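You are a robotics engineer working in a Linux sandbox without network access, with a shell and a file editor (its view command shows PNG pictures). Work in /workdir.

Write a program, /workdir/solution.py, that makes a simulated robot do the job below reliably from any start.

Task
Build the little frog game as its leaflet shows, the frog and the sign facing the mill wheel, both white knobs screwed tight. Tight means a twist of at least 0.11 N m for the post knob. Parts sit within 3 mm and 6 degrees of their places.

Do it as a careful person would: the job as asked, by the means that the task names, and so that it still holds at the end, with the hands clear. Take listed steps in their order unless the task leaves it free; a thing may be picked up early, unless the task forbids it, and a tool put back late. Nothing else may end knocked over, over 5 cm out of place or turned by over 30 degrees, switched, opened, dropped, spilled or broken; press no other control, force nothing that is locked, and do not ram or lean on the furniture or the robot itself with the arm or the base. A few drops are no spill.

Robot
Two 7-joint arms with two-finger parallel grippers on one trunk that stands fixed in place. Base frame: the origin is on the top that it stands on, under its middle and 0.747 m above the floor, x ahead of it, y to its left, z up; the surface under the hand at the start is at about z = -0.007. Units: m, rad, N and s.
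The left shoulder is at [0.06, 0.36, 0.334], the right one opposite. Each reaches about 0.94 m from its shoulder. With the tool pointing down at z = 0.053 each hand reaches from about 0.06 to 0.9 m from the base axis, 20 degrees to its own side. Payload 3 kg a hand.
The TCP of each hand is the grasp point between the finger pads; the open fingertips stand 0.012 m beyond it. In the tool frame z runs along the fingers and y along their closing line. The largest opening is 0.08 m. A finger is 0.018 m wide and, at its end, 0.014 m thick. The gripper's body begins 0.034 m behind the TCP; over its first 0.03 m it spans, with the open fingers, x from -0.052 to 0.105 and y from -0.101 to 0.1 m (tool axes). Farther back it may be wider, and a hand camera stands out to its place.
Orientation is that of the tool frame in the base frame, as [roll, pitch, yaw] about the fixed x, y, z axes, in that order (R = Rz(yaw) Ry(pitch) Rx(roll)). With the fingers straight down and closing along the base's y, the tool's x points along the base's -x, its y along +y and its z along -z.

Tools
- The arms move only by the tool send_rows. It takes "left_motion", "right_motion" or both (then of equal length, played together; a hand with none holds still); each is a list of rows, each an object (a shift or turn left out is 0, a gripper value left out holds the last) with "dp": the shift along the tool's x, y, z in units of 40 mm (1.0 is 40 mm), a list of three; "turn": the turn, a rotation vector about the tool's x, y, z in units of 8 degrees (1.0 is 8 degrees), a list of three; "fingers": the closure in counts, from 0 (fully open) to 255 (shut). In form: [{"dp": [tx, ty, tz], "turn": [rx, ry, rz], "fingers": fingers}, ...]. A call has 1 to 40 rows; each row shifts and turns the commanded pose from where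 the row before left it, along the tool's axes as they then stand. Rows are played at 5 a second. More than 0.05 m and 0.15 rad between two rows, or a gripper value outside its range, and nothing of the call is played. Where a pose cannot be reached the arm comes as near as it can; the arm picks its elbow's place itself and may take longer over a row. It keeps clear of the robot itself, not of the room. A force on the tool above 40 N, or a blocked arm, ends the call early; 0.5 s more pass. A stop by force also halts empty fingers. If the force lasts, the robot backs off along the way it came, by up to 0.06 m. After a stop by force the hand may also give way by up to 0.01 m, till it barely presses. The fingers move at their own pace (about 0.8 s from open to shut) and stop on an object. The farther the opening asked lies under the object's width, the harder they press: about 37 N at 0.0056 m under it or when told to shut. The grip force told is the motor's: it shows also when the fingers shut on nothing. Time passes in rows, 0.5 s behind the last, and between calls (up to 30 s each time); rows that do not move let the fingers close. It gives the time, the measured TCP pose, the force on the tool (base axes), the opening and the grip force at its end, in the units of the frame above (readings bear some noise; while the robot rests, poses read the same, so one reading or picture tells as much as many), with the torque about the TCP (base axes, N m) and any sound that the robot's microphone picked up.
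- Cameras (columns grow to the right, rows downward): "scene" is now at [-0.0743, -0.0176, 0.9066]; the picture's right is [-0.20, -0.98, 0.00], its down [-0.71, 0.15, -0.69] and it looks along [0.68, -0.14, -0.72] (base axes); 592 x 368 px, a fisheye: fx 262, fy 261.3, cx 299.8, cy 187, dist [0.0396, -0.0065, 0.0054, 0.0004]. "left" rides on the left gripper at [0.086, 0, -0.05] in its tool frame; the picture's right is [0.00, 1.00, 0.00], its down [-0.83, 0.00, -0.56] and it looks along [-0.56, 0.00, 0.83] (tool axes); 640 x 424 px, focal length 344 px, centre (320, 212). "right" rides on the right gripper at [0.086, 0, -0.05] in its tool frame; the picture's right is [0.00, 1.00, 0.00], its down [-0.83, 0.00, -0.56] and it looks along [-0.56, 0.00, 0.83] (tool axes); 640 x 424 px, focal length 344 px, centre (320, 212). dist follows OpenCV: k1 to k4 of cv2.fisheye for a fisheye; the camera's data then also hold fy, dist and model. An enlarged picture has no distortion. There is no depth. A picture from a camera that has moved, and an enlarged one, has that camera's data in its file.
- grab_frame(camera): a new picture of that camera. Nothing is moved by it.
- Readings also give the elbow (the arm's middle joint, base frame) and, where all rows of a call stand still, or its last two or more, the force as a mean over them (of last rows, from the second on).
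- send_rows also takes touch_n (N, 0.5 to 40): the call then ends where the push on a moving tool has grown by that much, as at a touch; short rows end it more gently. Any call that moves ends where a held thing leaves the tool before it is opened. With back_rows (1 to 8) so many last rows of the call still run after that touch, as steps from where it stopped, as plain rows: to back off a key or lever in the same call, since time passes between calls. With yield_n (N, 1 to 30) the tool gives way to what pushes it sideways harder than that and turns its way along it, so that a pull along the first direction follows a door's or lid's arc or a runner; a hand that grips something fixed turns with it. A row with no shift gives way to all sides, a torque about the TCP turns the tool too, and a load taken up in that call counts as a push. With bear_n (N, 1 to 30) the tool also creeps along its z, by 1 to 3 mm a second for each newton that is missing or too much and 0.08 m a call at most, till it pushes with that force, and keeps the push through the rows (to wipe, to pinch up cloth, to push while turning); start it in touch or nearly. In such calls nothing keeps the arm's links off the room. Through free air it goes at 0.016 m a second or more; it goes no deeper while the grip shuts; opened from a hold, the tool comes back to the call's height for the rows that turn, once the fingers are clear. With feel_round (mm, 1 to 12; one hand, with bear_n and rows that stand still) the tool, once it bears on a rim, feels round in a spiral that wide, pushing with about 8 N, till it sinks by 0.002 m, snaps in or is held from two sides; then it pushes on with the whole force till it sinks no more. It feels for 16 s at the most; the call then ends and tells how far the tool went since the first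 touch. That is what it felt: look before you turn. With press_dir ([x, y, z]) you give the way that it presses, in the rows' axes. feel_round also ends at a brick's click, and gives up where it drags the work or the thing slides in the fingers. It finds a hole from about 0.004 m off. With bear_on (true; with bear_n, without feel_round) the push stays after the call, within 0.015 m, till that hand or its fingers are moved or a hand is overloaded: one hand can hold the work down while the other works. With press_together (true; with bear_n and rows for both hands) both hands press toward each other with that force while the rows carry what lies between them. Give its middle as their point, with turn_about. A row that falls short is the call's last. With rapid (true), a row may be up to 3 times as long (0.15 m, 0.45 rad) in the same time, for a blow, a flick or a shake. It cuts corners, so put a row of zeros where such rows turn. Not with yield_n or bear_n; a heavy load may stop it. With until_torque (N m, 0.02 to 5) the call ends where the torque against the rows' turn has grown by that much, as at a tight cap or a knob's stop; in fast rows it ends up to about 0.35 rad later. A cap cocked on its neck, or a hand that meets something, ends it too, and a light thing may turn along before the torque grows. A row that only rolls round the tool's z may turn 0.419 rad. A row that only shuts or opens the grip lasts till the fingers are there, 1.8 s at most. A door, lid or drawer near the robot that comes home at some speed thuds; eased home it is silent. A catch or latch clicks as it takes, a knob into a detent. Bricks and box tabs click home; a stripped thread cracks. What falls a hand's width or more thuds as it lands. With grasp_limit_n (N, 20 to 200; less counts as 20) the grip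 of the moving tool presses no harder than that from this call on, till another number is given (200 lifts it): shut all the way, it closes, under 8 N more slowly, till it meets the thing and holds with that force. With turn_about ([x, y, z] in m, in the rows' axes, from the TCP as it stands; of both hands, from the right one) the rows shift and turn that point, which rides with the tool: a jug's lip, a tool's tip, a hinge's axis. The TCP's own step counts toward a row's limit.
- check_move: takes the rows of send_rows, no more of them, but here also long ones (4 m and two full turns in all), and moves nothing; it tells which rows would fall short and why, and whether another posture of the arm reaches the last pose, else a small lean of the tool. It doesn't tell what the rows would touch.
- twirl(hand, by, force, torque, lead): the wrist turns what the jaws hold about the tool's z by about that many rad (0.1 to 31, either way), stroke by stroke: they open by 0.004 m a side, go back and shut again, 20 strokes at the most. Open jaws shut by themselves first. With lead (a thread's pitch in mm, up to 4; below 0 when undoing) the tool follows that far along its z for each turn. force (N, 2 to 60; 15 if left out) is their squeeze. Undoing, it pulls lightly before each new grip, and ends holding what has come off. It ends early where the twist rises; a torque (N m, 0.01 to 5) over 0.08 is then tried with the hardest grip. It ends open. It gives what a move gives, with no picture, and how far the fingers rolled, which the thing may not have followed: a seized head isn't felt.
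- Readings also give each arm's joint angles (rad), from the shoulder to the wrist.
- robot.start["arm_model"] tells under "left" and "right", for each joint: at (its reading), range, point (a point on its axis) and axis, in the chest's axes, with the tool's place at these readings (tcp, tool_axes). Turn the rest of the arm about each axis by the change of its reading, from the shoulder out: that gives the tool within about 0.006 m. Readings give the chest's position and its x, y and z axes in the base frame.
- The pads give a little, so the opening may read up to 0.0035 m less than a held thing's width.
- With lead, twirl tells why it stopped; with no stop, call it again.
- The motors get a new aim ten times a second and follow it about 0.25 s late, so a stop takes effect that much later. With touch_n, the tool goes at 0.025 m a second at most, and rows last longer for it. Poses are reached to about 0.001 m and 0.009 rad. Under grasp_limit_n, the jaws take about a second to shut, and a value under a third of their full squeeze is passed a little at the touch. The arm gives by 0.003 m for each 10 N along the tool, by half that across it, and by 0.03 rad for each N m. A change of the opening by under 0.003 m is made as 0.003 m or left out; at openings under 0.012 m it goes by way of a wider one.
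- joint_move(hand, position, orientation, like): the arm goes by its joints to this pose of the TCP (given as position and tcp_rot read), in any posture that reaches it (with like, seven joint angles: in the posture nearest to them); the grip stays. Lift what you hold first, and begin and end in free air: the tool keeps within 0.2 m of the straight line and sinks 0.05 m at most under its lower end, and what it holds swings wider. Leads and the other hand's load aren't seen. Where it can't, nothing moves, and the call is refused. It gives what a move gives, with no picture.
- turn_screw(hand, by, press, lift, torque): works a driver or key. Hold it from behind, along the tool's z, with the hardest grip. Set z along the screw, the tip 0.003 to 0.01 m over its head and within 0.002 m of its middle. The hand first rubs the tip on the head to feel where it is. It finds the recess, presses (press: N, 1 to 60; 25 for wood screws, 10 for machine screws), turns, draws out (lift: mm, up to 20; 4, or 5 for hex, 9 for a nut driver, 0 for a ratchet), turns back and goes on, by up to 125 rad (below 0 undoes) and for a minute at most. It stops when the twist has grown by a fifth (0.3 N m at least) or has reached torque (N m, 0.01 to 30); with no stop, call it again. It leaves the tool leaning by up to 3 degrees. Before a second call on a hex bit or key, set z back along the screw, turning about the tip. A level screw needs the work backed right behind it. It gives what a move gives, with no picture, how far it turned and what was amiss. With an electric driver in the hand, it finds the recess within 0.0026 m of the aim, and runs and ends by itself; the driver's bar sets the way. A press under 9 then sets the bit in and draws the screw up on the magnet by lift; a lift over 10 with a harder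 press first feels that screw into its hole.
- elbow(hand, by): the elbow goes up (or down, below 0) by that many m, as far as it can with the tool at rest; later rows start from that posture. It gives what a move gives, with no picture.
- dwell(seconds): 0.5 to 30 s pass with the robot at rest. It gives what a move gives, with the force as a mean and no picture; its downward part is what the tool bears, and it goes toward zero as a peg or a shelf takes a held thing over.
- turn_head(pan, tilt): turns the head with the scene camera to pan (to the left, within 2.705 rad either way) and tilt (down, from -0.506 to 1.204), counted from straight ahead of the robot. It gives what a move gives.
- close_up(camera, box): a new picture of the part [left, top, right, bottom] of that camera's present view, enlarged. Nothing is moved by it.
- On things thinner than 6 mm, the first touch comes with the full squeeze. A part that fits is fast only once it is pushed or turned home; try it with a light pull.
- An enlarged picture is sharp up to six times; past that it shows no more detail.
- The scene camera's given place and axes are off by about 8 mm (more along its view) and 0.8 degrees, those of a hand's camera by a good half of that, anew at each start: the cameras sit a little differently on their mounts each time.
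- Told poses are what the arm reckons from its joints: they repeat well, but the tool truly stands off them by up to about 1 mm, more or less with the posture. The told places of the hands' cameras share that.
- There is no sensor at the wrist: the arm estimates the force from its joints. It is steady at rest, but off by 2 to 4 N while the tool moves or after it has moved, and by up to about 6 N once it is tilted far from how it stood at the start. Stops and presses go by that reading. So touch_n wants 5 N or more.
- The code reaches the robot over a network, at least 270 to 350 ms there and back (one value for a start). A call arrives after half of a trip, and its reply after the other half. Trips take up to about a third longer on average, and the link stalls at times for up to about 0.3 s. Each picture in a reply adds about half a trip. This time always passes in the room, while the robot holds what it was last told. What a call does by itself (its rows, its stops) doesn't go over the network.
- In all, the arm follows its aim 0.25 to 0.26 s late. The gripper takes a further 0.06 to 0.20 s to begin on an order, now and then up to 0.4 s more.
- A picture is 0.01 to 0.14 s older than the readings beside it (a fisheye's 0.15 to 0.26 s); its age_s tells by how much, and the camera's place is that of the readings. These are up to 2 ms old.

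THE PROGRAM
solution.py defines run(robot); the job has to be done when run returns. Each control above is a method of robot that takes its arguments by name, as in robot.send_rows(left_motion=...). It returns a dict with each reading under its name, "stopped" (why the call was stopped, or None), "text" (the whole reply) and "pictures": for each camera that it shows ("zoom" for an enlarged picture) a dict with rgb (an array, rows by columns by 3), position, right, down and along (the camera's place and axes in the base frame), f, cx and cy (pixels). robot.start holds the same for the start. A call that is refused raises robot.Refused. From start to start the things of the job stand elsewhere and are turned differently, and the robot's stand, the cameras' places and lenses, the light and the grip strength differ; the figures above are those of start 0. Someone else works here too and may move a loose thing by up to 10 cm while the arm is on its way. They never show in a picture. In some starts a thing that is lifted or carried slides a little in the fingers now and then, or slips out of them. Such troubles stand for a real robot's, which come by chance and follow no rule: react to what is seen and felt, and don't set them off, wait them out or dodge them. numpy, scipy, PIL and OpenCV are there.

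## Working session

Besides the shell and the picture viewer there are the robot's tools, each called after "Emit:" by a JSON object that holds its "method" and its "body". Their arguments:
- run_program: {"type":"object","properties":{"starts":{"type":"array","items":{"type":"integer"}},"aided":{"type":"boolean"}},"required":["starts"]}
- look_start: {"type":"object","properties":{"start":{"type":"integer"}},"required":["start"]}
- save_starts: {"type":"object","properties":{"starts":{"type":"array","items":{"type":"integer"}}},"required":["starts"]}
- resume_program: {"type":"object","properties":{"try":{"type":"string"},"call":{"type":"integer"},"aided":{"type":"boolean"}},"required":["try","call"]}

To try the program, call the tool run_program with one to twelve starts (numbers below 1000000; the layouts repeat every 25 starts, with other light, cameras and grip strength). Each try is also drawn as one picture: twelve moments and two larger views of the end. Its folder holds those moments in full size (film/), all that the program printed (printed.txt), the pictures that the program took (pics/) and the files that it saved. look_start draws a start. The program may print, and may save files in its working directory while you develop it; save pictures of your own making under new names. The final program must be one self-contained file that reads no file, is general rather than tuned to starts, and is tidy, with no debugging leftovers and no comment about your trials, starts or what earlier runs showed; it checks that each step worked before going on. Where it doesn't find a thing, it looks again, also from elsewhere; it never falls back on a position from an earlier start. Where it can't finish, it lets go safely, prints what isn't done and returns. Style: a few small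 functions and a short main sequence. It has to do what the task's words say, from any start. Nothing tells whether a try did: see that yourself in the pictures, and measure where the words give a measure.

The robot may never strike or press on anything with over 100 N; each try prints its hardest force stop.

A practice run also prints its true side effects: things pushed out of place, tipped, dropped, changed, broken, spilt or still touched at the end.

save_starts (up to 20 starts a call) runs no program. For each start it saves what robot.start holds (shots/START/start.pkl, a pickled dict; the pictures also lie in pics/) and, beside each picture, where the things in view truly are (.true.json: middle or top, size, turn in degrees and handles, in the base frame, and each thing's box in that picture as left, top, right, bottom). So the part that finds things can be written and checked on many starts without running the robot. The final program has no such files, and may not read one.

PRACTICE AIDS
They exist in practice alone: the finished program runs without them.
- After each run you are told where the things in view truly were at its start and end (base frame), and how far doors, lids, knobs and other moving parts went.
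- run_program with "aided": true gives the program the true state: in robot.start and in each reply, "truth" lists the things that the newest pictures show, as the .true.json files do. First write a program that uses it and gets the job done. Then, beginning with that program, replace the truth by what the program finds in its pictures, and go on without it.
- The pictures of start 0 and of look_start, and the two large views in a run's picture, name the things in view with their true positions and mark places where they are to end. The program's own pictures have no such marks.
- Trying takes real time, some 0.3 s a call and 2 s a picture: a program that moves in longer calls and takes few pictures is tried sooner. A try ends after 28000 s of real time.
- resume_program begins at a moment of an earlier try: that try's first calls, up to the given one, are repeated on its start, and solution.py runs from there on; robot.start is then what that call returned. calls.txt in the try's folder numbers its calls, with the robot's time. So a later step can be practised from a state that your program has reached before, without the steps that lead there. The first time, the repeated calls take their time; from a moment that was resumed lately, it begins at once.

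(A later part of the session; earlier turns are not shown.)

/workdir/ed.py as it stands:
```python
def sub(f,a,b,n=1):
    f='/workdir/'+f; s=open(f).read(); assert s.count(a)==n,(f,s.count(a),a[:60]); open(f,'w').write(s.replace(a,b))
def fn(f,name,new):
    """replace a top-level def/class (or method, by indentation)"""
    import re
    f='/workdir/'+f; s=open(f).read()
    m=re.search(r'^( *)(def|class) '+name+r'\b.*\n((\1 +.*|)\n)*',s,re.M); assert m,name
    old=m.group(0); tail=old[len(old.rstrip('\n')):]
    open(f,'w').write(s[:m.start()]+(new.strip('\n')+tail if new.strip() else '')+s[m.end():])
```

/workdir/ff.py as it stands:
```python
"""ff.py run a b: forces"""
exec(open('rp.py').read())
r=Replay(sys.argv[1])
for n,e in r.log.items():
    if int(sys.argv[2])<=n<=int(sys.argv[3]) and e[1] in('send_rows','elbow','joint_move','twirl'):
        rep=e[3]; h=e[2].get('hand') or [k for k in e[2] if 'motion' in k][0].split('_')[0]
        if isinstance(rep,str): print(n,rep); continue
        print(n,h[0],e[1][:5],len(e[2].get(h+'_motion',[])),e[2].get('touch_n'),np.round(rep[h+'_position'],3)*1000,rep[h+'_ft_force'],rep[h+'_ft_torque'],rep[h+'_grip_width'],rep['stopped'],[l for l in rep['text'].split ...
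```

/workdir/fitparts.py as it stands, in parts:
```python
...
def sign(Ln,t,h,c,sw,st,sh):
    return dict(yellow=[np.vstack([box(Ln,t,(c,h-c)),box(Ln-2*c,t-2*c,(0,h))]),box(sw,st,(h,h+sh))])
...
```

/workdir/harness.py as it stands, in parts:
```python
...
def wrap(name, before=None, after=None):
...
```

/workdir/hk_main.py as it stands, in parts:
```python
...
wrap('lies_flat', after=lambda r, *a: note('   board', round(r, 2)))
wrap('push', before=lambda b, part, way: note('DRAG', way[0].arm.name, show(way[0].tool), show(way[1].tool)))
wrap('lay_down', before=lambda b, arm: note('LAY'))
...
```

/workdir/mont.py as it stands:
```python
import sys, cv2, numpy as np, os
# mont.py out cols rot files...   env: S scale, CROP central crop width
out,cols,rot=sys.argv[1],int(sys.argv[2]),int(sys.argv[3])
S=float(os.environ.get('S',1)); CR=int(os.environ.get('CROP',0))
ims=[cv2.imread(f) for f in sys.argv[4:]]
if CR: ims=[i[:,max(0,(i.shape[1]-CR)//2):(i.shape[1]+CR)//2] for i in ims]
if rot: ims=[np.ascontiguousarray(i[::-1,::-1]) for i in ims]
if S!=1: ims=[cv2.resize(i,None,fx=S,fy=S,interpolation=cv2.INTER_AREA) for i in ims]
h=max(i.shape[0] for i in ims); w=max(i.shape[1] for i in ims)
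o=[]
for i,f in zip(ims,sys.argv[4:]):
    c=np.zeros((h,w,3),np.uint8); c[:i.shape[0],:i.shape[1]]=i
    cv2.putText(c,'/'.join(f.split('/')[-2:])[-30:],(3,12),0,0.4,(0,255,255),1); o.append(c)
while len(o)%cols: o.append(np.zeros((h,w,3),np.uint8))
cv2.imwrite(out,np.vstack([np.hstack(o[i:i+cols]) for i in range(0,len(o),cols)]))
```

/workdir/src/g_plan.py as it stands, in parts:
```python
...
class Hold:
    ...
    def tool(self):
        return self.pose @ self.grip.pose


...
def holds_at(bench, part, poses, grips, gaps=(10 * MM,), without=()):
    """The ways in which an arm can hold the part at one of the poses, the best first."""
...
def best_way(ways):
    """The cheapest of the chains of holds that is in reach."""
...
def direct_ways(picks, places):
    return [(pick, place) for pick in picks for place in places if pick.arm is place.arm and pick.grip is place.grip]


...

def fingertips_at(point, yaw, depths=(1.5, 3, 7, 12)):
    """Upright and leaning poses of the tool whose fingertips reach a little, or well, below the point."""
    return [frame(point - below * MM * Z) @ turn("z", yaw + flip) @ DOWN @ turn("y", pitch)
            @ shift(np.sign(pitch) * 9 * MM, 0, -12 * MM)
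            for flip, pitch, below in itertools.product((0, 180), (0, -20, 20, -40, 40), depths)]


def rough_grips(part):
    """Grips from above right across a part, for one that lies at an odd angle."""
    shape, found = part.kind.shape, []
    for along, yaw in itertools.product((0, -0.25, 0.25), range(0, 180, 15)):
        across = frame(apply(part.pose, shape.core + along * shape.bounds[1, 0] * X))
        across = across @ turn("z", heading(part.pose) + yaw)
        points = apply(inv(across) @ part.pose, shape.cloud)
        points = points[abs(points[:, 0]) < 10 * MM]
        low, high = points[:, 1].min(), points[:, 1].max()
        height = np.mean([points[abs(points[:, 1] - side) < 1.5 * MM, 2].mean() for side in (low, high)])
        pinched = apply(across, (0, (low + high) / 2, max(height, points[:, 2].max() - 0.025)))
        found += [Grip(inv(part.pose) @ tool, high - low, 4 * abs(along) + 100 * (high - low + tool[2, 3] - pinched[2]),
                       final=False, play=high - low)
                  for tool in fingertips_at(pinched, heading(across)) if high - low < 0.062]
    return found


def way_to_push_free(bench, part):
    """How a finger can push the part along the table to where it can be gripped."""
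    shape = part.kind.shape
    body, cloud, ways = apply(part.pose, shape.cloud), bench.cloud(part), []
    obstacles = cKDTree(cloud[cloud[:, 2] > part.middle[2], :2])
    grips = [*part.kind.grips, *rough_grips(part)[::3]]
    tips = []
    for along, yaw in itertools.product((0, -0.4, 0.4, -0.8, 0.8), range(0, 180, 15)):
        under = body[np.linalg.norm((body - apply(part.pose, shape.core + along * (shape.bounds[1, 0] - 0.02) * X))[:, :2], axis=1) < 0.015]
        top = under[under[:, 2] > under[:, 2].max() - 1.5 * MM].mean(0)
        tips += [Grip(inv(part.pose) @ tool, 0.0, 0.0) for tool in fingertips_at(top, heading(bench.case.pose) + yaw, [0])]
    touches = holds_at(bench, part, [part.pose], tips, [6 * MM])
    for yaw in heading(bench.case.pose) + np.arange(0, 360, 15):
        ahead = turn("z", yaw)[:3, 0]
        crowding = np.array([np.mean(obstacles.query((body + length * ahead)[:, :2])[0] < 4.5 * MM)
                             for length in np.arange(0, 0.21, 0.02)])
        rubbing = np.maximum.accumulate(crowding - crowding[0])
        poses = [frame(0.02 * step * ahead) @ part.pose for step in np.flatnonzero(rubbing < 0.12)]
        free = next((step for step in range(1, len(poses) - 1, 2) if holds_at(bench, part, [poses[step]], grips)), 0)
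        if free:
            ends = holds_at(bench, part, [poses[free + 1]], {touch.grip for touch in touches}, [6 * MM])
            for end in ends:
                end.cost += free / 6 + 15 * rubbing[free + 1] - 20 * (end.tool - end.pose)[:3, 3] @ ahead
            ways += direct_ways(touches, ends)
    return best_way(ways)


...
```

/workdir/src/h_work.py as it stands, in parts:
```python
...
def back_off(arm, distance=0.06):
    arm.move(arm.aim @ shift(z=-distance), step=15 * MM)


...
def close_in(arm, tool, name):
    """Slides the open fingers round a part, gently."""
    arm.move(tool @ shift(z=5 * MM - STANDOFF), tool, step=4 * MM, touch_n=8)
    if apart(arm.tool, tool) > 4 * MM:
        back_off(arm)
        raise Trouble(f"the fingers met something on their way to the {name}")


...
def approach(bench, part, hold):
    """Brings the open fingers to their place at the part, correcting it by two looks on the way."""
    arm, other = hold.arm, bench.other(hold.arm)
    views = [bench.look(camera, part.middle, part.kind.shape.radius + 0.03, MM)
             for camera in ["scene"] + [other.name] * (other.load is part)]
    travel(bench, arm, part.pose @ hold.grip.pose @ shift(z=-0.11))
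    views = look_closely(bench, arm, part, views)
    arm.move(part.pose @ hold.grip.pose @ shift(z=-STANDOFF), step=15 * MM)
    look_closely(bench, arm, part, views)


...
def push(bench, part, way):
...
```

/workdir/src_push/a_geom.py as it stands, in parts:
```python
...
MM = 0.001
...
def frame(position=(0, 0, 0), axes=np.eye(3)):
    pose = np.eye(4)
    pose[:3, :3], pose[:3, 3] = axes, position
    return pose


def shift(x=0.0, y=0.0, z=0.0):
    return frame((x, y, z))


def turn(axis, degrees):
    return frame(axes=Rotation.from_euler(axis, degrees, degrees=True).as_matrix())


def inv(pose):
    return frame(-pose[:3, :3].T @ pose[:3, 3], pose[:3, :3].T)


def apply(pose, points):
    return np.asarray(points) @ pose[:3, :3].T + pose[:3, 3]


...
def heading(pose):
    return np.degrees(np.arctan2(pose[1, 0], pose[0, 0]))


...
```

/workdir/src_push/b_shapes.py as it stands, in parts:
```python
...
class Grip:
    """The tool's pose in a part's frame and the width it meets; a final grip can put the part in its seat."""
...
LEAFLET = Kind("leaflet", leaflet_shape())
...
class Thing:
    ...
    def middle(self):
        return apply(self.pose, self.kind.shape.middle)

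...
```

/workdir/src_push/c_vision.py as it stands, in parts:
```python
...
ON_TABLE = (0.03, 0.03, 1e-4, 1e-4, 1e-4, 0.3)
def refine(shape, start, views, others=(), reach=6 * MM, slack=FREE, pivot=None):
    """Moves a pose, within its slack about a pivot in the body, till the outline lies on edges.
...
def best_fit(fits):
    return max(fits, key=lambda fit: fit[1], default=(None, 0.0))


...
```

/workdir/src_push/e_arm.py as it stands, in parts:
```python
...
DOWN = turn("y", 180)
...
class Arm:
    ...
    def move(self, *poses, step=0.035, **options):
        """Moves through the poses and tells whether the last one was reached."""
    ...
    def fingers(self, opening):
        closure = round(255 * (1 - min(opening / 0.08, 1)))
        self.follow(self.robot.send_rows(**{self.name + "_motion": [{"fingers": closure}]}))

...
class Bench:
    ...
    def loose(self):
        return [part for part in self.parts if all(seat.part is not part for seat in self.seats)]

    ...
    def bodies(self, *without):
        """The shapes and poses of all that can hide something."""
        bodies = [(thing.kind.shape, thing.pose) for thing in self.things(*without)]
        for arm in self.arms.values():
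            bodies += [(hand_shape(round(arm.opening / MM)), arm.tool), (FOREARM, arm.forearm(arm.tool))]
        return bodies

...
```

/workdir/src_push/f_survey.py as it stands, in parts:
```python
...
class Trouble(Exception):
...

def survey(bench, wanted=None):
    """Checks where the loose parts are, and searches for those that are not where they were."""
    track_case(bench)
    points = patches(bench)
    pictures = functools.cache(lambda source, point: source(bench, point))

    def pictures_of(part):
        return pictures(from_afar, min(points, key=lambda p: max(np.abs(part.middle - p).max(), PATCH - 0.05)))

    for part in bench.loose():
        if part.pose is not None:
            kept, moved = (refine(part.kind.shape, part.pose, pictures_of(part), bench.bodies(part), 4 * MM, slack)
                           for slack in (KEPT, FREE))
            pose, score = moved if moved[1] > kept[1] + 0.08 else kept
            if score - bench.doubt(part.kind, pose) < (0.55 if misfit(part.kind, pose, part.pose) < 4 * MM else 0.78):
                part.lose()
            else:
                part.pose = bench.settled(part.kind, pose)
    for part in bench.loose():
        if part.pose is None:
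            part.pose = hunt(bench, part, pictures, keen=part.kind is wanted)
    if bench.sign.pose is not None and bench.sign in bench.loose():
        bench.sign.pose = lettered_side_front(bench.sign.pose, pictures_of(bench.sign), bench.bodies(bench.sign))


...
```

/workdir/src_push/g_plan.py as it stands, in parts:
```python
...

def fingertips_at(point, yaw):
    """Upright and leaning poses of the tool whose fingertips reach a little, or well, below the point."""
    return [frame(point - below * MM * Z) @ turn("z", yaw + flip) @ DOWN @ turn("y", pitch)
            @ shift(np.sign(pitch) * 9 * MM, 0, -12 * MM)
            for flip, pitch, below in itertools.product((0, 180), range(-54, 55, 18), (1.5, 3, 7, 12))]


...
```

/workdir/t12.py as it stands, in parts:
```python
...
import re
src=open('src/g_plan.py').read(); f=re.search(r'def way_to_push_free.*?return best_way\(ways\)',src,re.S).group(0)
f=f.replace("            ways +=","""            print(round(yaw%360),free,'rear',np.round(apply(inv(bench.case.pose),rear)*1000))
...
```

```bash
cd /workdir; cut -c1-200 runs/019_start26/notes.txt | grep -v search | head -50; echo; grep -v "search" runs/018_start27/notes.txt | cut -c1-200 | head -40;  grep "search" runs/018_start27/notes.txt | cut -c1-200 | head -12
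```

```text
[ 374    0s c   1] SNAP 0 side panel
[ 384    0s c  53] DRAG right [286.8 153.9  42.3] [-180.     0.   -71.4] [208.4 169.7  42.3] [-180.     0.   -71.4]
[ 389  732s c  53]    look [318.4 125.9   5.2] [  63.2    1.1 -175.8] ch [-0.  -2.2 -0.8] [ 3.4 -0.3  0.3] 0.86
[ 391  735s c  53]    look [319.  125.7   4.6] [  63.5    1.  -175.7] ch [-0.6 -0.4 -0.5] [0.3 0.1 0.2] 0.91
[ 398  757s c  54] SNAP 1 side panel
[ 410  757s c 113] DRAG right [264.9 142.6  25.9] [180.    0.   18.6] [242.8 175.9  25.9] [180.    0.   18.6]
[ 414  814s c 113]    look [230.1 128.4   5.2] [-78.7   0.7 -11.6] ch [-0.4  3.8 -0.6] [11.5  0.1  0.6] 0.93
[ 416  816s c 113]    look [230.1 128.4   4.8] [-78.4   0.4 -11.5] ch [-0.   0.4 -0.1] [ 0.3 -0.2 -0.3] 0.97
[ 417  820s c 113]    stop: send_rows stopped in row 11 (right hand): the force on the tool changed by as much as was asked; the commanded pose now lies on the row's line, as far along as the tool got
[ 418  822s c 113]    stop: send_rows stopped in row 3 (right hand): the force on the tool changed by as much as was asked; the commanded pose now lies on the row's line, as far along as the tool got
[ 419  823s c 113]    stop: send_rows stopped in row 6 (right hand): the force on the tool passed its limit at 46 N (the readings are from after the stop); the commanded pose is now the measured one
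[ 422  834s c 113] SNAP 2 side panel
[ 432  834s c 162] DRAG right [294.2 136.5  26. ] [-180.    0.  -86.] [271.8 169.7  26. ] [-180.    0.  -86.]
[ 437  888s c 162]    look [230.7 127.7  10. ] [-90.5   0.2 -11.4] ch [ 0.5 -0.8 -1. ] [-0.2 -0.2  0.2] 0.95
[ 439  891s c 162]    look [230.9 127.4  10. ] [-90.7   0.2 -11.4] ch [ 0.3 -0.1 -0.2] [-0.2  0.  -0. ] 0.97
[ 441  896s c 162]    stop: send_rows stopped in row 6 (right hand): the force on the tool changed by as much as was asked; the commanded pose now lies on the row's line, as far along as the tool got
[ 446  911s c 162] SNAP 3 side panel
[ 457  911s c 168] TAKE side panel right cost 7.0 grip [-30.  -9.  20.] [-90.   0.   0.] lean 0 open 56
[ 462  933s c 169]    look [208.9 158.    7.9] [-90.6  -1.4 -15.4] ch [-3.7  0.8 -0.6] [-0.3  0.  -1.6] 0.86
[ 464  936s c 169]    look [208.6 158.1   8.7] [-90.2  -1.2 -15.5] ch [-0.2 -0.7  0. ] [0.3 0.1 0.3] 0.89
[ 467  944s c 169]    held 0.0391
[ 469  951s c 169] TAKE side panel left cost 2.0 grip [15.8  0.  32.9] [180. -15. 180.] lean 45 open 22
[ 474  959s c 169]    look [454.3 -16.1 205.7] [-44.6  -9.8 -13.2] ch [4.3 1.6 0.1] [ 1.6 -0.   1.3] 0.94
[ 476  962s c 169]    look [454.3 -16.5 206.2] [-45.5  -9.8 -13.1] ch [ 0.2 -0.6  0.1] [-0.9  0.   0.1] 0.94
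[ 484  977s c 169] UNTANGLE right [-1.75  0.41  2.05  2.33 -2.84 -0.57  0.46] [ 417.2 -171.6  327.9] [-140.6    0.3  -24.5]
[ 489  990s c 169]    held 0.0099
[ 489  990s c 169] GOAL [307.2  92.4  54.6] [ 0. -0.  4.]
[ 493 1000s c 169]    watch right [ 378.2 -101.7  303. ] [179.5  27.8 -70.5]
[ 496 1000s c 170]    meas [-10.6   0.4  61.2] [ 0.   0.1 -0.3] ch [ 0.1  0.4 -0.5] [ 0.   0.  -0.2] 0.98 1 
[ 500 1004s c 170]    meas [ 0.  -0.3 44.9] [-0.1 -0.1  0.1] ch [-0.3  0.2 -0.2] [-0.  -0.2 -0. ] 0.96 1 
[ 502 1008s c 170]    lower 37.5 True at [-0.  -0.3 36.8] [ 0.1 -0.1  0.1] F [0.8, 0.4, -0.6]
[ 505 1008s c 170]    meas [ 0.1 -0.2 37.2] [ 0.  -0.   0.1] ch [0.1 0.1 0.4] [-0.   0.1  0. ] 0.96 1 
[ 506 1015s c 170]    lower -2.0 True at [ 0.2 -0.1  0.7] [ 0. -0. -0.] F [-1.1, 1.5, 5.8]
[ 511 1018s c 170]    sits side panel [ 0.3 -0.3  0.2] [-0.1  0.2  0.1] 0.97 1 
[ 516 1035s c 171] Traceback (most recent call last):
  File "solution.py", line 2017, in run
    dev_run(REC)
    ~~~~~~~^^^^^
  File "solution.py", line 2001, in dev_run
    real_run(robot)
    ~~~~~~~~^^^^^^^
  File "solution.py", line 1835, in run
    smooth = attempt(fill, bench, seat)
  File "solution.py", line 934, in attempt
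    step(bench, *arguments)
    ~~~~^^^^^^^^^^^^^^^^^^^
  File "solution.py", line 2006, in fill
    if seat.kind is not FIRST[0] or len(FIRST) > 7: raise RuntimeError('enough')
                                                    ^^^^^^^^^^^^^^^^^^^^^^^^^^^^
RuntimeError: enough

[ 473    0s c   1] SNAP 0 side panel
[ 487    0s c  52] PRINT Trouble: the side panel cannot be gripped.
[ 491    0s c  52]    sits frog [0.4 0.8 0. ] [ 1.  -0.5  1.3] 0.79 2 
[ 494    0s c  52]    sits mill wheel [0.2 0.5 0.1] [-15.1   0.2   0.1] 0.9 3 
[ 497    0s c  53]    sits bridge [0.  0.3 0.3] [0.1 0.1 0.1] 0.91 1 
[ 500    0s c  53]    sits bridge [0.  0.5 0.4] [ 0.2 -0.2 -0.1] 0.92 1 
[ 503    0s c  53]    sits side panel [-0.3 -0.1  0.5] [-0.5  0.   0.2] 0.98 1 
[ 503    0s c  53] SNAP 1 side panel
[ 517    0s c 103] PRINT Trouble: the side panel cannot be gripped.
[ 521    0s c 103]    sits frog [0.4 0.8 0. ] [ 1.  -0.6  1.3] 0.77 2 
[ 524    0s c 103]    sits mill wheel [0.2 0.5 0.2] [-15.1   0.2   0.1] 0.9 3 
[ 527    0s c 104]    sits bridge [-0.   0.2  0.3] [-0.1  0.1  0.1] 0.91 1 
[ 530    0s c 104]    sits bridge [0.  0.5 0.4] [ 0.2 -0.2 -0.1] 0.94 1 
[ 533    0s c 104]    sits side panel [-0.3 -0.1  0.4] [-0.4  0.   0.2] 0.98 1 
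[ 533    0s c 104] SNAP 2 side panel
[ 547    0s c 155] PRINT Trouble: the side panel cannot be gripped.
[ 551    0s c 155]    sits frog [0.4 0.8 0. ] [ 1.1 -0.5  1.3] 0.79 2 
[ 554    0s c 156]    sits mill wheel [0.2 0.5 0.2] [-15.2   0.2   0.1] 0.9 3 
[ 557    0s c 156]    sits bridge [-0.   0.3  0.3] [-0.   0.1  0.1] 0.9 1 
[ 560    0s c 156]    sits bridge [-0.   0.5  0.4] [ 0.2 -0.2 -0.1] 0.92 1 
[ 563    0s c 156]    sits side panel [-0.4 -0.1  0.5] [-0.5  0.   0.2] 0.98 1 
[ 563    0s c 156] SNAP 3 side panel
[ 576    0s c 211] PRINT Trouble: the side panel cannot be gripped.
[ 580    0s c 212]    sits frog [0.4 0.8 0.1] [ 1.  -0.5  1.3] 0.79 2 
[ 583    0s c 212]    sits mill wheel [0.2 0.5 0.2] [-15.2   0.2   0.2] 0.9 3 
[ 586    0s c 212]    sits bridge [-0.1  0.2  0.4] [-0.1  0.1  0.1] 0.92 1 
[ 589    0s c 212]    sits bridge [-0.   0.5  0.4] [ 0.2 -0.2 -0.2] 0.92 1 
[ 592    0s c 213]    sits side panel [-0.3 -0.1  0.5] [-0.4  0.   0.2] 0.98 1 
[ 592    0s c 213] SNAP 4 side panel
[ 602    0s c 231] TAKE side panel right cost 1.4 grip [ 0.  0. 33.] [180.   0.   0.] lean 4 open 21
[ 607 1126s c 231]    look [315.  210.6  18.6] [ -9.2 -12.4  -5.2] ch [ 9.3  1.1 20.6] [ -5.2 -12.5  -1. ] 0.6
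[ 609 1128s c 232]    look [315.8 207.7  24. ] [-18.  -15.4  -4.1] ch [ 2.2 -3.7  4.6] [-8.5 -3.2  0.5] 0.45
[ 613 1137s c 232] PRINT Trouble: the fingers missed the side panel.
[ 619 1146s c 232]    sits frog [0.3 0.7 0. ] [ 0.8 -0.2  0.6] 0.84 2 
[ 622 1146s c 233]    sits mill wheel [0.3 0.5 0.1] [-15.1   0.2   0.2] 0.91 3 
[ 625 1146s c 233]    sits bridge [-0.   0.4  0.3] [0.2 0.1 0.1] 0.92 1 
[ 628 1146s c 233]    sits bridge [-0.   0.6  0.5] [ 0.4 -0.2 -0.1] 0.92 1 
[ 631 1146s c 233]    sits side panel [-0.4 -0.1  0.5] [-0.4 -0.   0.2] 0.98 1 
[ 631 1146s c 233] SNAP 5 side panel
[ 641 1146s c 252] TAKE side panel left cost 2.1 grip [ 0.8  0.  32.9] [180. -15. 180.] lean 16 open 21
[ 482    0s c   3]   search side panel 1 [0.32 0.19] [305.4 209.3  -1. ] [-3.7  0.2 -5.1] 0.68
[ 482    0s c   5]   search side panel 2 [0.32 0.19] [308.9 222.9  13.1] [-89.2  -0.1 174.9] 0.89
[ 512    0s c  55]   search side panel 1 [0.31 0.2 ] [305.7 209.1  -0.8] [-3.9  0.2 -5.1] 0.69
[ 512    0s c  57]   search side panel 2 [0.31 0.2 ] [308.9 222.8  13.1] [-89.2  -0.1 174.9] 0.83
[ 542    0s c 106]   search side panel 1 [0.31 0.2 ] [305.6 209.1  -0.8] [  3.9  -0.1 174.9] 0.69
[ 542    0s c 108]   search side panel 2 [0.31 0.2 ] [305.4 183.   13.7] [-90.8   0.1  -5.1] 0.77
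[ 572    0s c 158]   search side panel 1 [0.31 0.2 ] [305.6 209.1  -0.9] [-3.9  0.2 -5.1] 0.69
[ 572    0s c 160]   search side panel 2 [0.31 0.2 ] [308.9 222.8  13.1] [-89.2  -0.1 174.9] 0.71
[ 572    0s c 169]   search side panel 29 [0.31 0.2 ] [305.3 183.   13.7] [-90.8   0.1  -5.1] 0.71
[ 601    0s c 215]   search side panel 1 [0.31 0.2 ] [305.5 209.   -0.9] [-4.   0.2 -5.1] 0.69
[ 601    0s c 217]   search side panel 2 [0.31 0.2 ] [304.  188.9   7.5] [ 39.4  -0.2 174.9] 0.67
[ 601    0s c 227]   search side panel 29 [0.31 0.2 ] [305.3 183.   13.7] [-90.8   0.1  -5.1] 0.65
```

```bash
cd /workdir && ls runs/019_start26 | head -30; ls runs/019_start26/pics | head -40 | tr '\n' ' '; python ff.py 019_start26 391 396; python ff.py 019_start26 416 421; python ff.py 019_start26 439 444
```

```text
calls.txt
d0389_l.jpg
d0391_l.jpg
d0414_l.jpg
d0416_l.jpg
d0437_l.jpg
d0439_l.jpg
d0462_l.jpg
d0464_l.jpg
d0474_l.jpg
d0476_l.jpg
d0496_m.jpg
d0500_m.jpg
d0505_m.jpg
d0511_s.jpg
film
film.png
log.pkl
notes.txt
pics
printed.txt
solution.py
417_zoom.json 417_zoom.png 418_zoom.json 418_zoom.png 419_zoom.json 419_zoom.png 421_zoom.json 421_zoom.png 422_zoom.json 422_zoom.png 423_zoom.json 423_zoom.png 424_zoom.json 424_zoom.png 425_zoom.json 425_zoom.png 431_zoom.json 431_zoom.png 434_zoom.json 434_zoom.png 436_zoom.json 436_zoom.png 444_zoom.json 444_zoom.png 445_zoom.json 445_zoom.png 446_zoom.json 446_zoom.png 447_zoom.json 447_zoom.png 449_zoom.json 449_zoom.png 450_zoom.json 450_zoom.png 451_zoom.json 451_zoom.png 452_zoom.json 452_zoom.png 453_zoom.json 453_zoom.png 392 r send_ 11 8 [288. 157.  41.] [1.9, -2.6, -1.2] [0.29, 0.22, 0.33] 0.0 None []
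393 r send_ 5 6 [288. 157.  32.] [-1.4, -0.9, -3.0] [0.09, -0.03, 0.27] 0.0 None []
394 r send_ 20 None [211. 173.  30.] [4.6, -0.8, 7.4] [-0.02, -0.04, 0.05] 0.0 None []
395 r send_ 5 None [209. 175.  86.] [-0.3, -1.5, -2.0] [0.19, 0.04, 0.01] 0.0 None []
396 r send_ 31 None [ 379. -601.  438.] [-1.2, -0.2, 0.8] [-0.1, -0.14, 0.08] 0.0 None []
417 r send_ 11 8 [264. 137.  38.] [-2.1, -2.0, -2.3] [0.25, -0.22, 0.11] 0.0 stopped in row 11 (right hand): the force on the tool changed by as much as was asked; the commanded pose now lies on the row's line, as far along as the tool got []
418 r send_ 10 6 [264. 137.  37.] [1.5, 0.8, -1.7] [-0.01, 0.14, 0.05] 0.0 stopped in row 3 (right hand): the force on the tool changed by as much as was asked; the commanded pose now lies on the row's line, as far along as the tool got []
419 r send_ 11 None [256. 148.  36.] [0.5, -0.9, -2.8] [0.04, 0.0, 0.16] 0.0 stopped in row 6 (right hand): the force on the tool passed its limit at 46 N (the readings are from after the stop); the commanded pose is now the measured one []
420 r send_ 5 None [254. 137.  96.] [-0.8, 0.4, -1.3] [-0.06, -0.04, 0.01] 0.0 None []
421 r send_ 30 None [ 378. -601.  439.] [-0.9, -1.3, -0.7] [0.22, -0.07, 0.15] 0.0 None []
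440 r send_ 11 8 [295. 136.  31.] [2.2, 0.1, -2.2] [0.14, 0.26, 0.12] 0.0 None []
441 r send_ 6 6 [295. 136.  26.] [1.8, -0.5, -0.9] [0.13, 0.24, -0.03] 0.0 stopped in row 6 (right hand): the force on the tool changed by as much as was asked; the commanded pose now lies on the row's line, as far along as the tool got []
442 r send_ 10 None [274. 169.  26.] [0.2, -4.4, 9.8] [0.41, -0.17, 0.04] 0.0 None []
443 r send_ 5 None [273. 169.  82.] [0.2, -0.9, -0.4] [0.06, 0.07, 0.19] 0.0 None []
444 r send_ 29 None [ 379. -600.  437.] [0.0, -1.1, -0.5] [0.06, 0.03, -0.08] 0.0 None []
```

```bash
cd /workdir && S=0.8 python mont.py v/a.png 1 0 runs/019_start26/d0391_l.jpg runs/019_start26/d0416_l.jpg runs/019_start26/d0439_l.jpg
```

```text
(no output)
```

View /workdir/v/a.png

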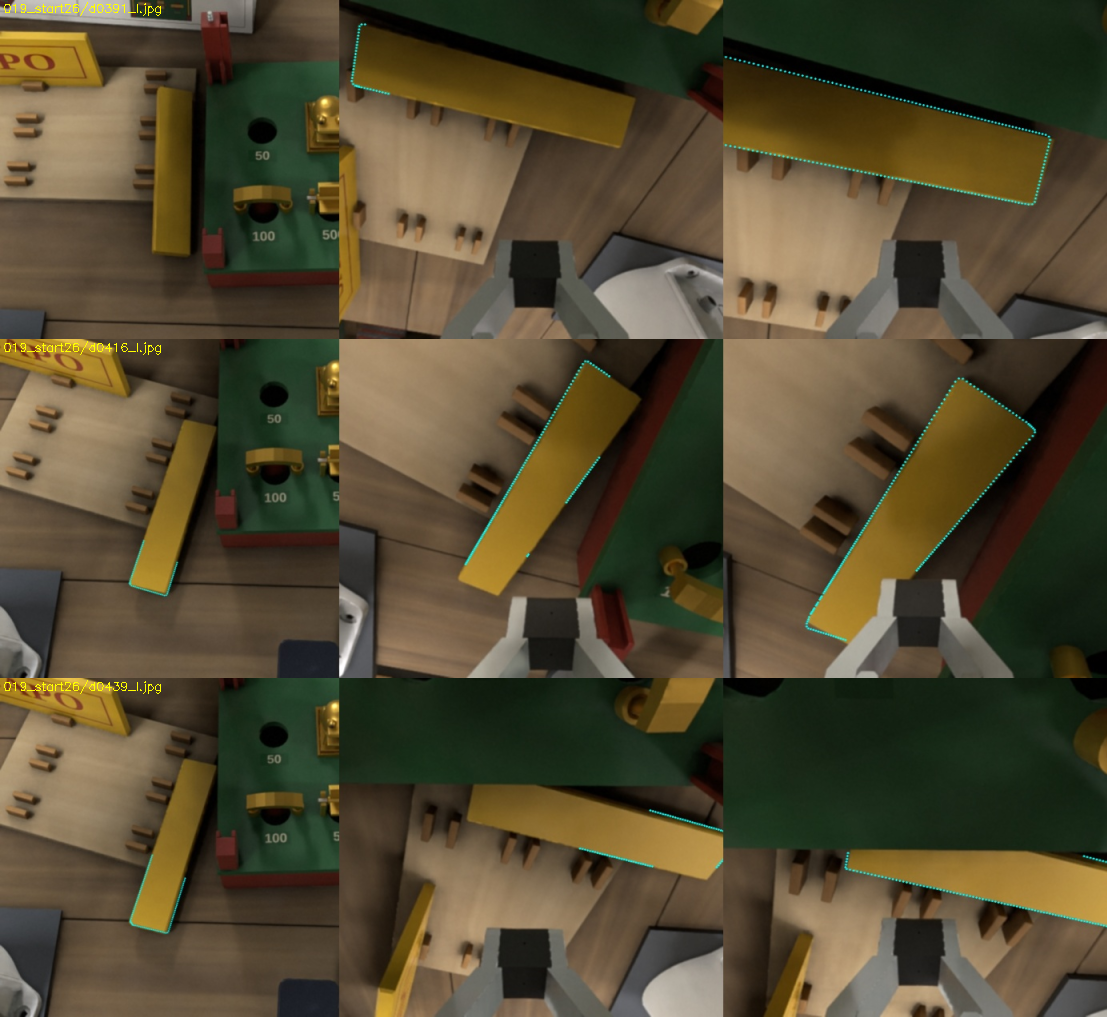

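```bash
cd /workdir && cat > e1.py <<'EOF'
from ed import *
fn('src/g_plan.py','fingertips_at','''
def fingertips_at(point, yaw):
    """Upright and leaning poses of the tool whose fingertips reach down to the point."""
    return [frame(point) @ turn("z", yaw + flip) @ DOWN @ turn("y", pitch) @ shift(np.sign(pitch) * 9 * MM, 0, -12 * MM)
            for flip in (0, 180) for pitch in (0, -20, 20, -40, 40)]
''')
sub('src/g_plan.py','''                  for tool in fingertips_at(pinched, heading(across)) if high - low < 0.062]
    return found
''','''                  for below in (1.5, 3, 7, 12) for tool in fingertips_at(pinched - below * MM * Z, heading(across))]
    return [grip for grip in found if grip.width < 0.062]


def presses(part):
    """Poses of the shut fingers with their tips on top of the part."""
    shape, found = part.kind.shape, []
    body = apply(part.pose, shape.cloud)
    for along, yaw in itertools.product((0, -0.3, 0.3, -0.6, 0.6), range(0, 180, 15)):
        spot = apply(part.pose, shape.core + along * shape.bounds[1, 0] * X)
        under = body[np.linalg.norm((body - spot)[:, :2], axis=1) < 0.016]
        top = under[under[:, 2] > under[:, 2].max() - 1.5 * MM].mean(0)
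        found += [Grip(inv(part.pose) @ tool, 0.0, 0.0) for tool in fingertips_at(top, heading(part.pose) + yaw)]
    return found
''')
fn('src/g_plan.py','way_to_push_free','''
def way_to_drag_free(bench, part):
    """How the fingertips can slide the part along the table to where it can be gripped."""
    body, cloud, ways = apply(part.pose, part.kind.shape.cloud), bench.cloud(part), []
    obstacles = cKDTree(cloud[cloud[:, 2] > part.middle[2], :2])
    grips = [*part.kind.grips, *rough_grips(part)[::3]]
    starts = holds_at(bench, part, [part.pose], presses(part), [6 * MM])
    for yaw in heading(bench.case.pose) + np.arange(0, 360, 15):
        ahead = turn("z", yaw)[:3, 0]
        crowding = np.array([np.mean(obstacles.query((body + length * ahead)[:, :2])[0] < 4.5 * MM)
                             for length in np.arange(0, 0.21, 0.02)])
        rubbing = np.maximum.accumulate(crowding - crowding[0])
        poses = [frame(0.02 * step * ahead) @ part.pose for step in np.flatnonzero(rubbing < 0.12)]
        free = next((step for step in range(1, len(poses) - 1) if holds_at(bench, part, [poses[step]], grips)), None)
        for step in (free, free + 1) if free else ():
            ends = holds_at(bench, part, [poses[step]], list(dict.fromkeys(start.grip for start in starts)), [6 * MM])
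            for end in ends:
                lead = (end.tool[:3, 3] - apply(end.pose, part.kind.shape.middle)) @ ahead
                end.cost += free / 3 + 2 * (step == free) + 30 * rubbing[step] - 20 * lead
            ways += direct_ways(starts, ends)
    return best_way(ways)
''')
fn('src/h_work.py','push','''
def drag(bench, part, way):
    """Slides the part along the table under the shut fingers."""
    (start, end), arm = way, way[0].arm
    bench.tried += way
    arm.fingers(0)
    approach(bench, part, start)
    close_in(arm, shift(z=3 * MM) @ part.pose @ start.grip.pose, part.kind.name)
    arm.move(shift(z=-12 * MM) @ arm.aim, step=2 * MM, touch_n=5)
    arm.move(end.pose @ inv(start.pose) @ arm.aim, step=4 * MM, bear_n=5, touch_n=14)
    part.pose = arm.tool @ inv(start.grip.pose)
    back_off(arm)
''')
sub('src/h_work.py','''way_to_push_free(bench, part):
        push(''','''way_to_drag_free(bench, part):
        drag(''')
sub('src/h_work.py','"""Brings the open fingers to their place at the part, correcting it by two looks on the way."""','"""Brings the fingers close to the part, correcting its pose by two looks on the way."""')
sub('hk_main.py',"wrap('push'","wrap('drag'")
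sub('t10.py',"way_to_push_free","way_to_drag_free")
sub('src/f_survey.py','''    for part in bench.loose():
        if part.pose is not None:
            kept, moved''','''    for stand in [prop for prop in bench.props if prop.kind is not LEAFLET]:
        track_stand(bench, stand, pictures_of(stand))
    for part in bench.loose():
        if part.pose is not None:
            kept, moved''')
sub('src/f_survey.py','''def survey(bench''','''def track_stand(bench, stand, views):
    """Follows the board or the rack if it has been moved."""
    others, fits = bench.bodies(stand), []
    for x, y, yaw in itertools.product((0, -0.04, 0.04), (0, -0.04, 0.04), (0, -15, 15)):
        start = stand.pose @ shift(x, y) @ turn("z", yaw)
        fits.append(refine(stand.kind.shape, start, views, others, (20 if fits else 3) * MM, ON_TABLE))
        if fits[-1][1] > 0.6:
            break
    pose, score = best_fit(fits)
    if score > max(0.5, fits[0][1] + 0.15):
        stand.pose = pose


def survey(bench''')
EOF
python e1.py; cat src/c_vision.py
```

```text
# ---------------------------------------------------------------- matching outlines to pictures

def likeness(rgb, colour):
    """How much each pixel looks like the colour; a clear edge is a drop by about one."""
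    r, g, b = np.moveaxis(np.log(rgb + 6), -1, 0)
    name = COLOURS[colour]
    if name == "yellow":
        warm = rgb[..., :2].min(-1)
        glare = np.maximum(warm - 210, 0) / 18
        return (np.minimum(r, g) - b) / 0.5 + (warm - rgb[..., 2]) / 80 + glare
    if name == "white":
        return (b - 0.6 * np.maximum(r, g)) / 0.3
    if name == "pale":
        return (g + b) / 0.6
    return (g - r) / 0.35 if name == "green" else (r - g) / 0.35


class View:
    """A picture, the pose of the camera that took it, and by how much that may be off."""

    def __init__(self, picture, pose, doubt=0.3 * MM):
        self.rgb = cv2.GaussianBlur(picture["rgb"].astype(np.float32), (0, 0), 0.8)
        self.f, self.centre = picture["f"], np.array([picture["cx"], picture["cy"]]) - 0.5
        self.size = np.array(self.rgb.shape[1::-1])
        self.pose, self.doubt = pose, doubt

    def project(self, points):
        local = apply(inv(self.pose), points)
        depth = np.maximum(local[..., 2], 1e-3)
        return local[..., :2] / depth[..., None] * self.f + self.centre, depth

    def shows(self, pixels, border=4):
        return ((pixels > border) & (pixels < self.size - 1 - border)).all(-1)

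    def sample(self, pixels):
        return cv2.remap(self.rgb, pixels.astype(np.float32), None, cv2.INTER_LINEAR,
                         borderMode=cv2.BORDER_REPLICATE)


def outline(shape, pose, view, others=(), limit=500):
    """Points, outward directions and colours of the body's visible colour borders."""
    eye = view.pose[:3, 3]
    points = apply(pose, shape.edges[:, 0])
    along, first, second = np.moveaxis(shape.edges[:, 1:] @ pose[:3, :3].T, 1, 0)
    rays = points - eye
    rim = (np.sum(first * rays, 1) < 0) != (np.sum(second * rays, 1) < 0)
    pixels, depth = view.project(points)
    pick = np.flatnonzero(rim & view.shows(pixels) & (shape.edge_colours != COLOURS.index("plain")))
    cells = np.round(pixels[pick] / view.f * np.median(depth) / (1.2 * MM)) @ (1, 1e4)
    pick = pick[np.sort(np.unique(cells, return_index=True)[1])]
    pick = pick[::len(pick) // limit + 1]
    points, colours = points[pick], shape.edge_colours[pick]
    outward = unit(np.cross(along[pick], rays[pick]))
    outward *= np.sign(np.sum(outward * (first + second)[pick], 1))[:, None]
    reach = np.linalg.norm(rays[pick], axis=1)
    beside = unit(rays[pick] + outward * np.maximum(0.6 * MM, 2 * reach / view.f)[:, None])
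    nearest, behind = shape.hits(pose, eye, beside)
    for other, place in others:
        distance, colour = other.hits(place, eye, beside)
        behind = np.where(distance < nearest, colour, behind)
        nearest = np.minimum(distance, nearest)
    seen = (nearest > reach - 2 * MM) & (behind != colours)
    return points[seen], outward[seen], colours[seen]


def match_edges(view, points, outward, colours, reach):
    """How far outward of each outline point the picture's edge lies, and how clear that is."""
    pixels, depth = view.project(points)
    normal = view.project(points + outward * MM)[0] - pixels
    scale = np.linalg.norm(normal, axis=1) / MM
    normal = unit(normal)
    span = reach * np.median(scale)
    stride = max(1.0, span / 16)
    steps = np.arange(-int(span / stride) - 5, int(span / stride) + 6) * stride
    lines = pixels[:, None] + normal[:, None] * steps[:, None]
    across = (normal[:, ::-1] * (1.5, -1.5))[:, None]
    profile = sum(view.sample(lines + k * across) for k in (-1, 0, 1)) / 3
    like = np.zeros(profile.shape[:2])
    for colour in set(colours):
        like[colours == colour] = likeness(profile[colours == colour], colour)
    drop = np.clip(like[:, :-6] - like[:, 6:], 0, 1)
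    change = np.linalg.norm(profile[:, 3:-1] - profile[:, 1:-3], axis=2)
    contrast = np.sqrt(change[:, 1:-1] / (change.max(1, keepdims=True) + 1e-6))
    peak = (change[:, 1:-1] >= change[:, :-2]) & (change[:, 1:-1] >= change[:, 2:])
    merit = peak * contrast * (0.1 + drop) * np.exp(-0.5 * (steps[3:-3] / max(span, 2)) ** 2)
    rows, best = np.arange(len(points)), merit.argmax(1)
    before, at, after = (change[rows, best + k] for k in range(3))
    fine = np.clip((after - before) / (2 * (2 * at - before - after) + 1e-6), -0.5, 0.5)
    offset = (steps[3:-3][best] + fine * stride) / scale
    return offset, drop[rows, best] * peak[rows, best], np.maximum(0.25 * MM, 0.6 * depth / view.f)


def solve_step(slopes, offset, clear, noise, reach, moved, stiffness):
    """A least-squares step that pays little heed to edges which disagree with the rest."""
    step = np.zeros(len(moved))
    for width in (reach, reach / 2, reach / 4):
        misfit = (offset - slopes @ step) / np.maximum(width, noise)
        weight = clear / (1 + misfit ** 2) ** 2 / (noise ** 2 + width ** 2) / 6
        step = np.linalg.solve(slopes.T * weight @ slopes + np.diag(stiffness),
                               slopes.T * weight @ offset - stiffness * moved)
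    return step


def agreement(shape, pose, view, others=()):
    """For each visible outline point, whether it lies on a clear edge."""
    points, outward, colours = outline(shape, pose, view, others)
    if len(points) < 12:
        return np.zeros(0)
    offset, clear, noise = match_edges(view, points, outward, colours, MM)
    return np.minimum(1, 2 * clear) * (abs(offset) < 2.5 * noise)


FREE = (0.02, 0.02, 0.02, 0.5, 0.5, 0.5)
KEPT = (3e-4, 3e-4, 3e-4, 0.004, 0.004, 0.004)
LEVEL = (0.02, 0.02, 0.02, 1e-4, 1e-4, 0.5)
ON_TABLE = (0.03, 0.03, 1e-4, 1e-4, 1e-4, 0.3)


def refine(shape, start, views, others=(), reach=6 * MM, slack=FREE, pivot=None):
    """Moves a pose, within its slack about a pivot in the body, till the outline lies on edges.

    Gives the new pose and the share of the visible outline that the pictures bear out.
    """
    pivot = frame(shape.middle) if pivot is None else pivot
    axes = (start @ pivot)[:3, :3]
    slack = np.minimum(slack, (1, 1, 1, 1, 1, 1e-4 if shape.turned else 1))
    stiffness = 1 / np.square(np.r_[slack, np.repeat([view.doubt for view in views], 3)])
    moved, seen = np.zeros(len(stiffness)), [start] * len(views)
    for reach in np.geomspace(reach, 1.2 * MM, 2 + int(2.5 * np.log(reach / MM))):
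        rows = []
        for own, view, place in zip(np.eye(len(views)), views, seen):
            points, outward, colours = outline(shape, place, view, others)
            if len(points):
                levers = np.cross(points - (place @ pivot)[:3, 3], outward)
                found = match_edges(view, points, outward, colours, reach)
                rows.append(np.column_stack([outward @ axes, levers @ axes, np.kron(own, outward), *found]))
        if not rows:
            return start, 0.0
        rows = np.vstack(rows)
        moved += solve_step(rows[:, :-3], *rows[:, -3:].T, reach, moved, stiffness)
        pose = start @ pivot @ twist(moved[:6]) @ inv(pivot)
        seen = [frame(own) @ pose for own in moved[6:].reshape(-1, 3)]
    marks = np.concatenate([agreement(shape, place, view, others) for view, place in zip(views, seen)])
    return pose, marks.sum() / (len(marks) + 5)


def best_fit(fits):
    return max(fits, key=lambda fit: fit[1], default=(None, 0.0))


def in_plain_sight(points, eye, others, colour=None):
    """Which points are neither hidden by the other bodies nor seen against a piece of that colour."""
    free = np.ones(len(points), bool)
    for other, place in others:
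        distance, behind = other.hits(place, eye[:3, 3], unit(points - eye[:3, 3]))
        free &= (distance > np.linalg.norm(points - eye[:3, 3], axis=1)) & (behind != colour)
    return free


def share_in_sight(shape, pose, eyes, others):
    points = apply(pose, shape.cloud[::len(shape.cloud) // 100 + 1])
    return max([in_plain_sight(points, eye, others, shape.colours[0]).mean() for eye in eyes], default=0.0)


def lettered_side_front(pose, views, others):
    """The sign's pose, turned round if need be so that its red lettering faces along its -y."""
    verdict = 0.0
    for view in views:
        toward = unit(apply(inv(pose), view.pose[:3, 3]) - SIGN.shape.middle)[1]
        points = apply(pose, np.mgrid[-60:61:3, 5:6, 33:66:3].reshape(3, -1).T * (MM, np.sign(toward) * MM, MM))
        pixels = view.project(points[in_plain_sight(points, view.pose, others)])[0]
        pixels = pixels[view.shows(pixels)]
        if len(pixels) > 100 and abs(toward) > 0.15:
            redness = likeness(view.sample(pixels[None]), COLOURS.index("red"))
            lettered = np.mean(redness > np.percentile(redness, 30) + 0.6) > 0.08
            verdict += len(pixels) * (-toward if lettered else toward)
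    return pose if verdict >= 0 else pose @ turn("z", 180)


# ---------------------------------------------------------------- searching the table

BEARINGS = 16


def edge_maps(view, colour, grain):
    """For each outward direction, how clear an edge of the colour lies within grain pixels."""
    like = cv2.GaussianBlur(likeness(view.rgb, colour), (0, 0), 0.8)
    slope = -np.dstack(np.gradient(like)[::-1])
    strength = np.clip(5 * np.linalg.norm(slope, axis=2) - 0.2, 0, 1)
    angles = np.arange(BEARINGS) * 2 * np.pi / BEARINGS
    facing = np.maximum(unit(slope) @ np.float32([np.cos(angles), np.sin(angles)]), 0) ** 6
    disc = cv2.getStructuringElement(cv2.MORPH_ELLIPSE, (int(grain * 0.5) * 2 + 1,) * 2)
    return np.array([cv2.GaussianBlur(cv2.dilate(strength * facing[..., k], disc), (0, 0), grain / 4)
                     for k in range(BEARINGS)])


def look_up(image, view, points, *layer):
    pixels = np.clip(view.project(points)[0].round().astype(int), 0, view.size - 1)
    return image[(*layer, pixels[..., 1], pixels[..., 0])]


def coloured_spots(views, colour, region, grain):
    """The points of a grid at which every picture shows the colour."""
    axes = [np.arange(low, high + grain / 2, grain) for low, high in region]
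    spots = np.stack(np.meshgrid(*axes), -1).reshape(-1, 3)
    for view in views:
        like = likeness(view.rgb, colour)
        mask = cv2.dilate(np.uint8(like > np.percentile(like, 45) + 0.8), np.ones((5, 5)))
        spots = spots[view.shows(view.project(spots)[0]) & (look_up(mask, view, spots) > 0)]
    return spots


@functools.cache
def any_way_up(kind):
    """Directions in a part, such that one of them points nearly down however it lies."""
    heights = np.array([apply(twin, box(*kind.shape.bounds.T)) - kind.shape.middle for twin in kind.twins])
    downs = np.array([-Z])
    for down in unit(ball(1, 72)):
        if abs((heights @ downs.T).transpose(2, 0, 1) - heights[0] @ down).max(2).min() > 6 * MM + kind.shape.grain:
            downs = np.vstack([downs, down])
    return downs


def attitudes(downs, step):
    """Orientations that have one of the given body directions pointing down."""
    for down in downs:
        rest = frame(axes=Rotation.align_vectors([(0, 0, -1)], [unit(np.array(down, float))])[0].as_matrix())
        yield from (turn("z", yaw) @ rest for yaw in np.arange(0, 360, step))


def vote(shape, pose, shifts, view, maps):
    """How well the outline meets the edges when the body is moved by each of the shifts."""
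    points, outward, colours = outline(shape, pose, view, limit=250)
    pick = np.flatnonzero(colours == shape.colours[0])
    pick = pick[::len(pick) // 50 + 1]
    points, outward = points[pick], outward[pick]
    du, dv = (view.project(points + outward * MM)[0] - view.project(points)[0]).T
    bearings = np.round(np.arctan2(dv, du) / (2 * np.pi) * BEARINGS).astype(int) % BEARINGS
    return look_up(maps, view, points + shifts[:, None], bearings).sum(1) / (len(points) + 2)


def guesses(shape, downs, views, spots, floors, perch=10 * MM):
    """Rough poses, best first, with the body's core at a spot and its underside at most perch over the floor."""
    if not len(spots):
        return []
    middle, found = spots.mean(0), []
    maps = [edge_maps(view, shape.colours[0], shape.grain * view.f / view.project(middle)[1]) for view in views]
    for attitude in attitudes(downs, np.degrees(1.7 * shape.grain / shape.radius)):
        attitude = attitude @ frame(-shape.core)
        gap = spots[:, 2] + apply(attitude, shape.cloud)[:, 2].min() - floors
        near = spots[abs(gap - perch / 2) < perch / 2 + MM + shape.grain / 2]
        if len(near):
            centre = near.mean(0)
            votes = sum(vote(shape, frame(centre) @ attitude, near - centre, *pair) for pair in zip(views, maps))
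            for _ in range(4):
                best = votes.argmax()
                found.append((votes[best], frame(near[best]) @ attitude))
                votes[np.linalg.norm(near - near[best], axis=1) < 6 * shape.grain] = 0
    return [pose for votes, pose in sorted(found, key=lambda pair: -pair[0]) if votes > 0.2 * len(views)]
```

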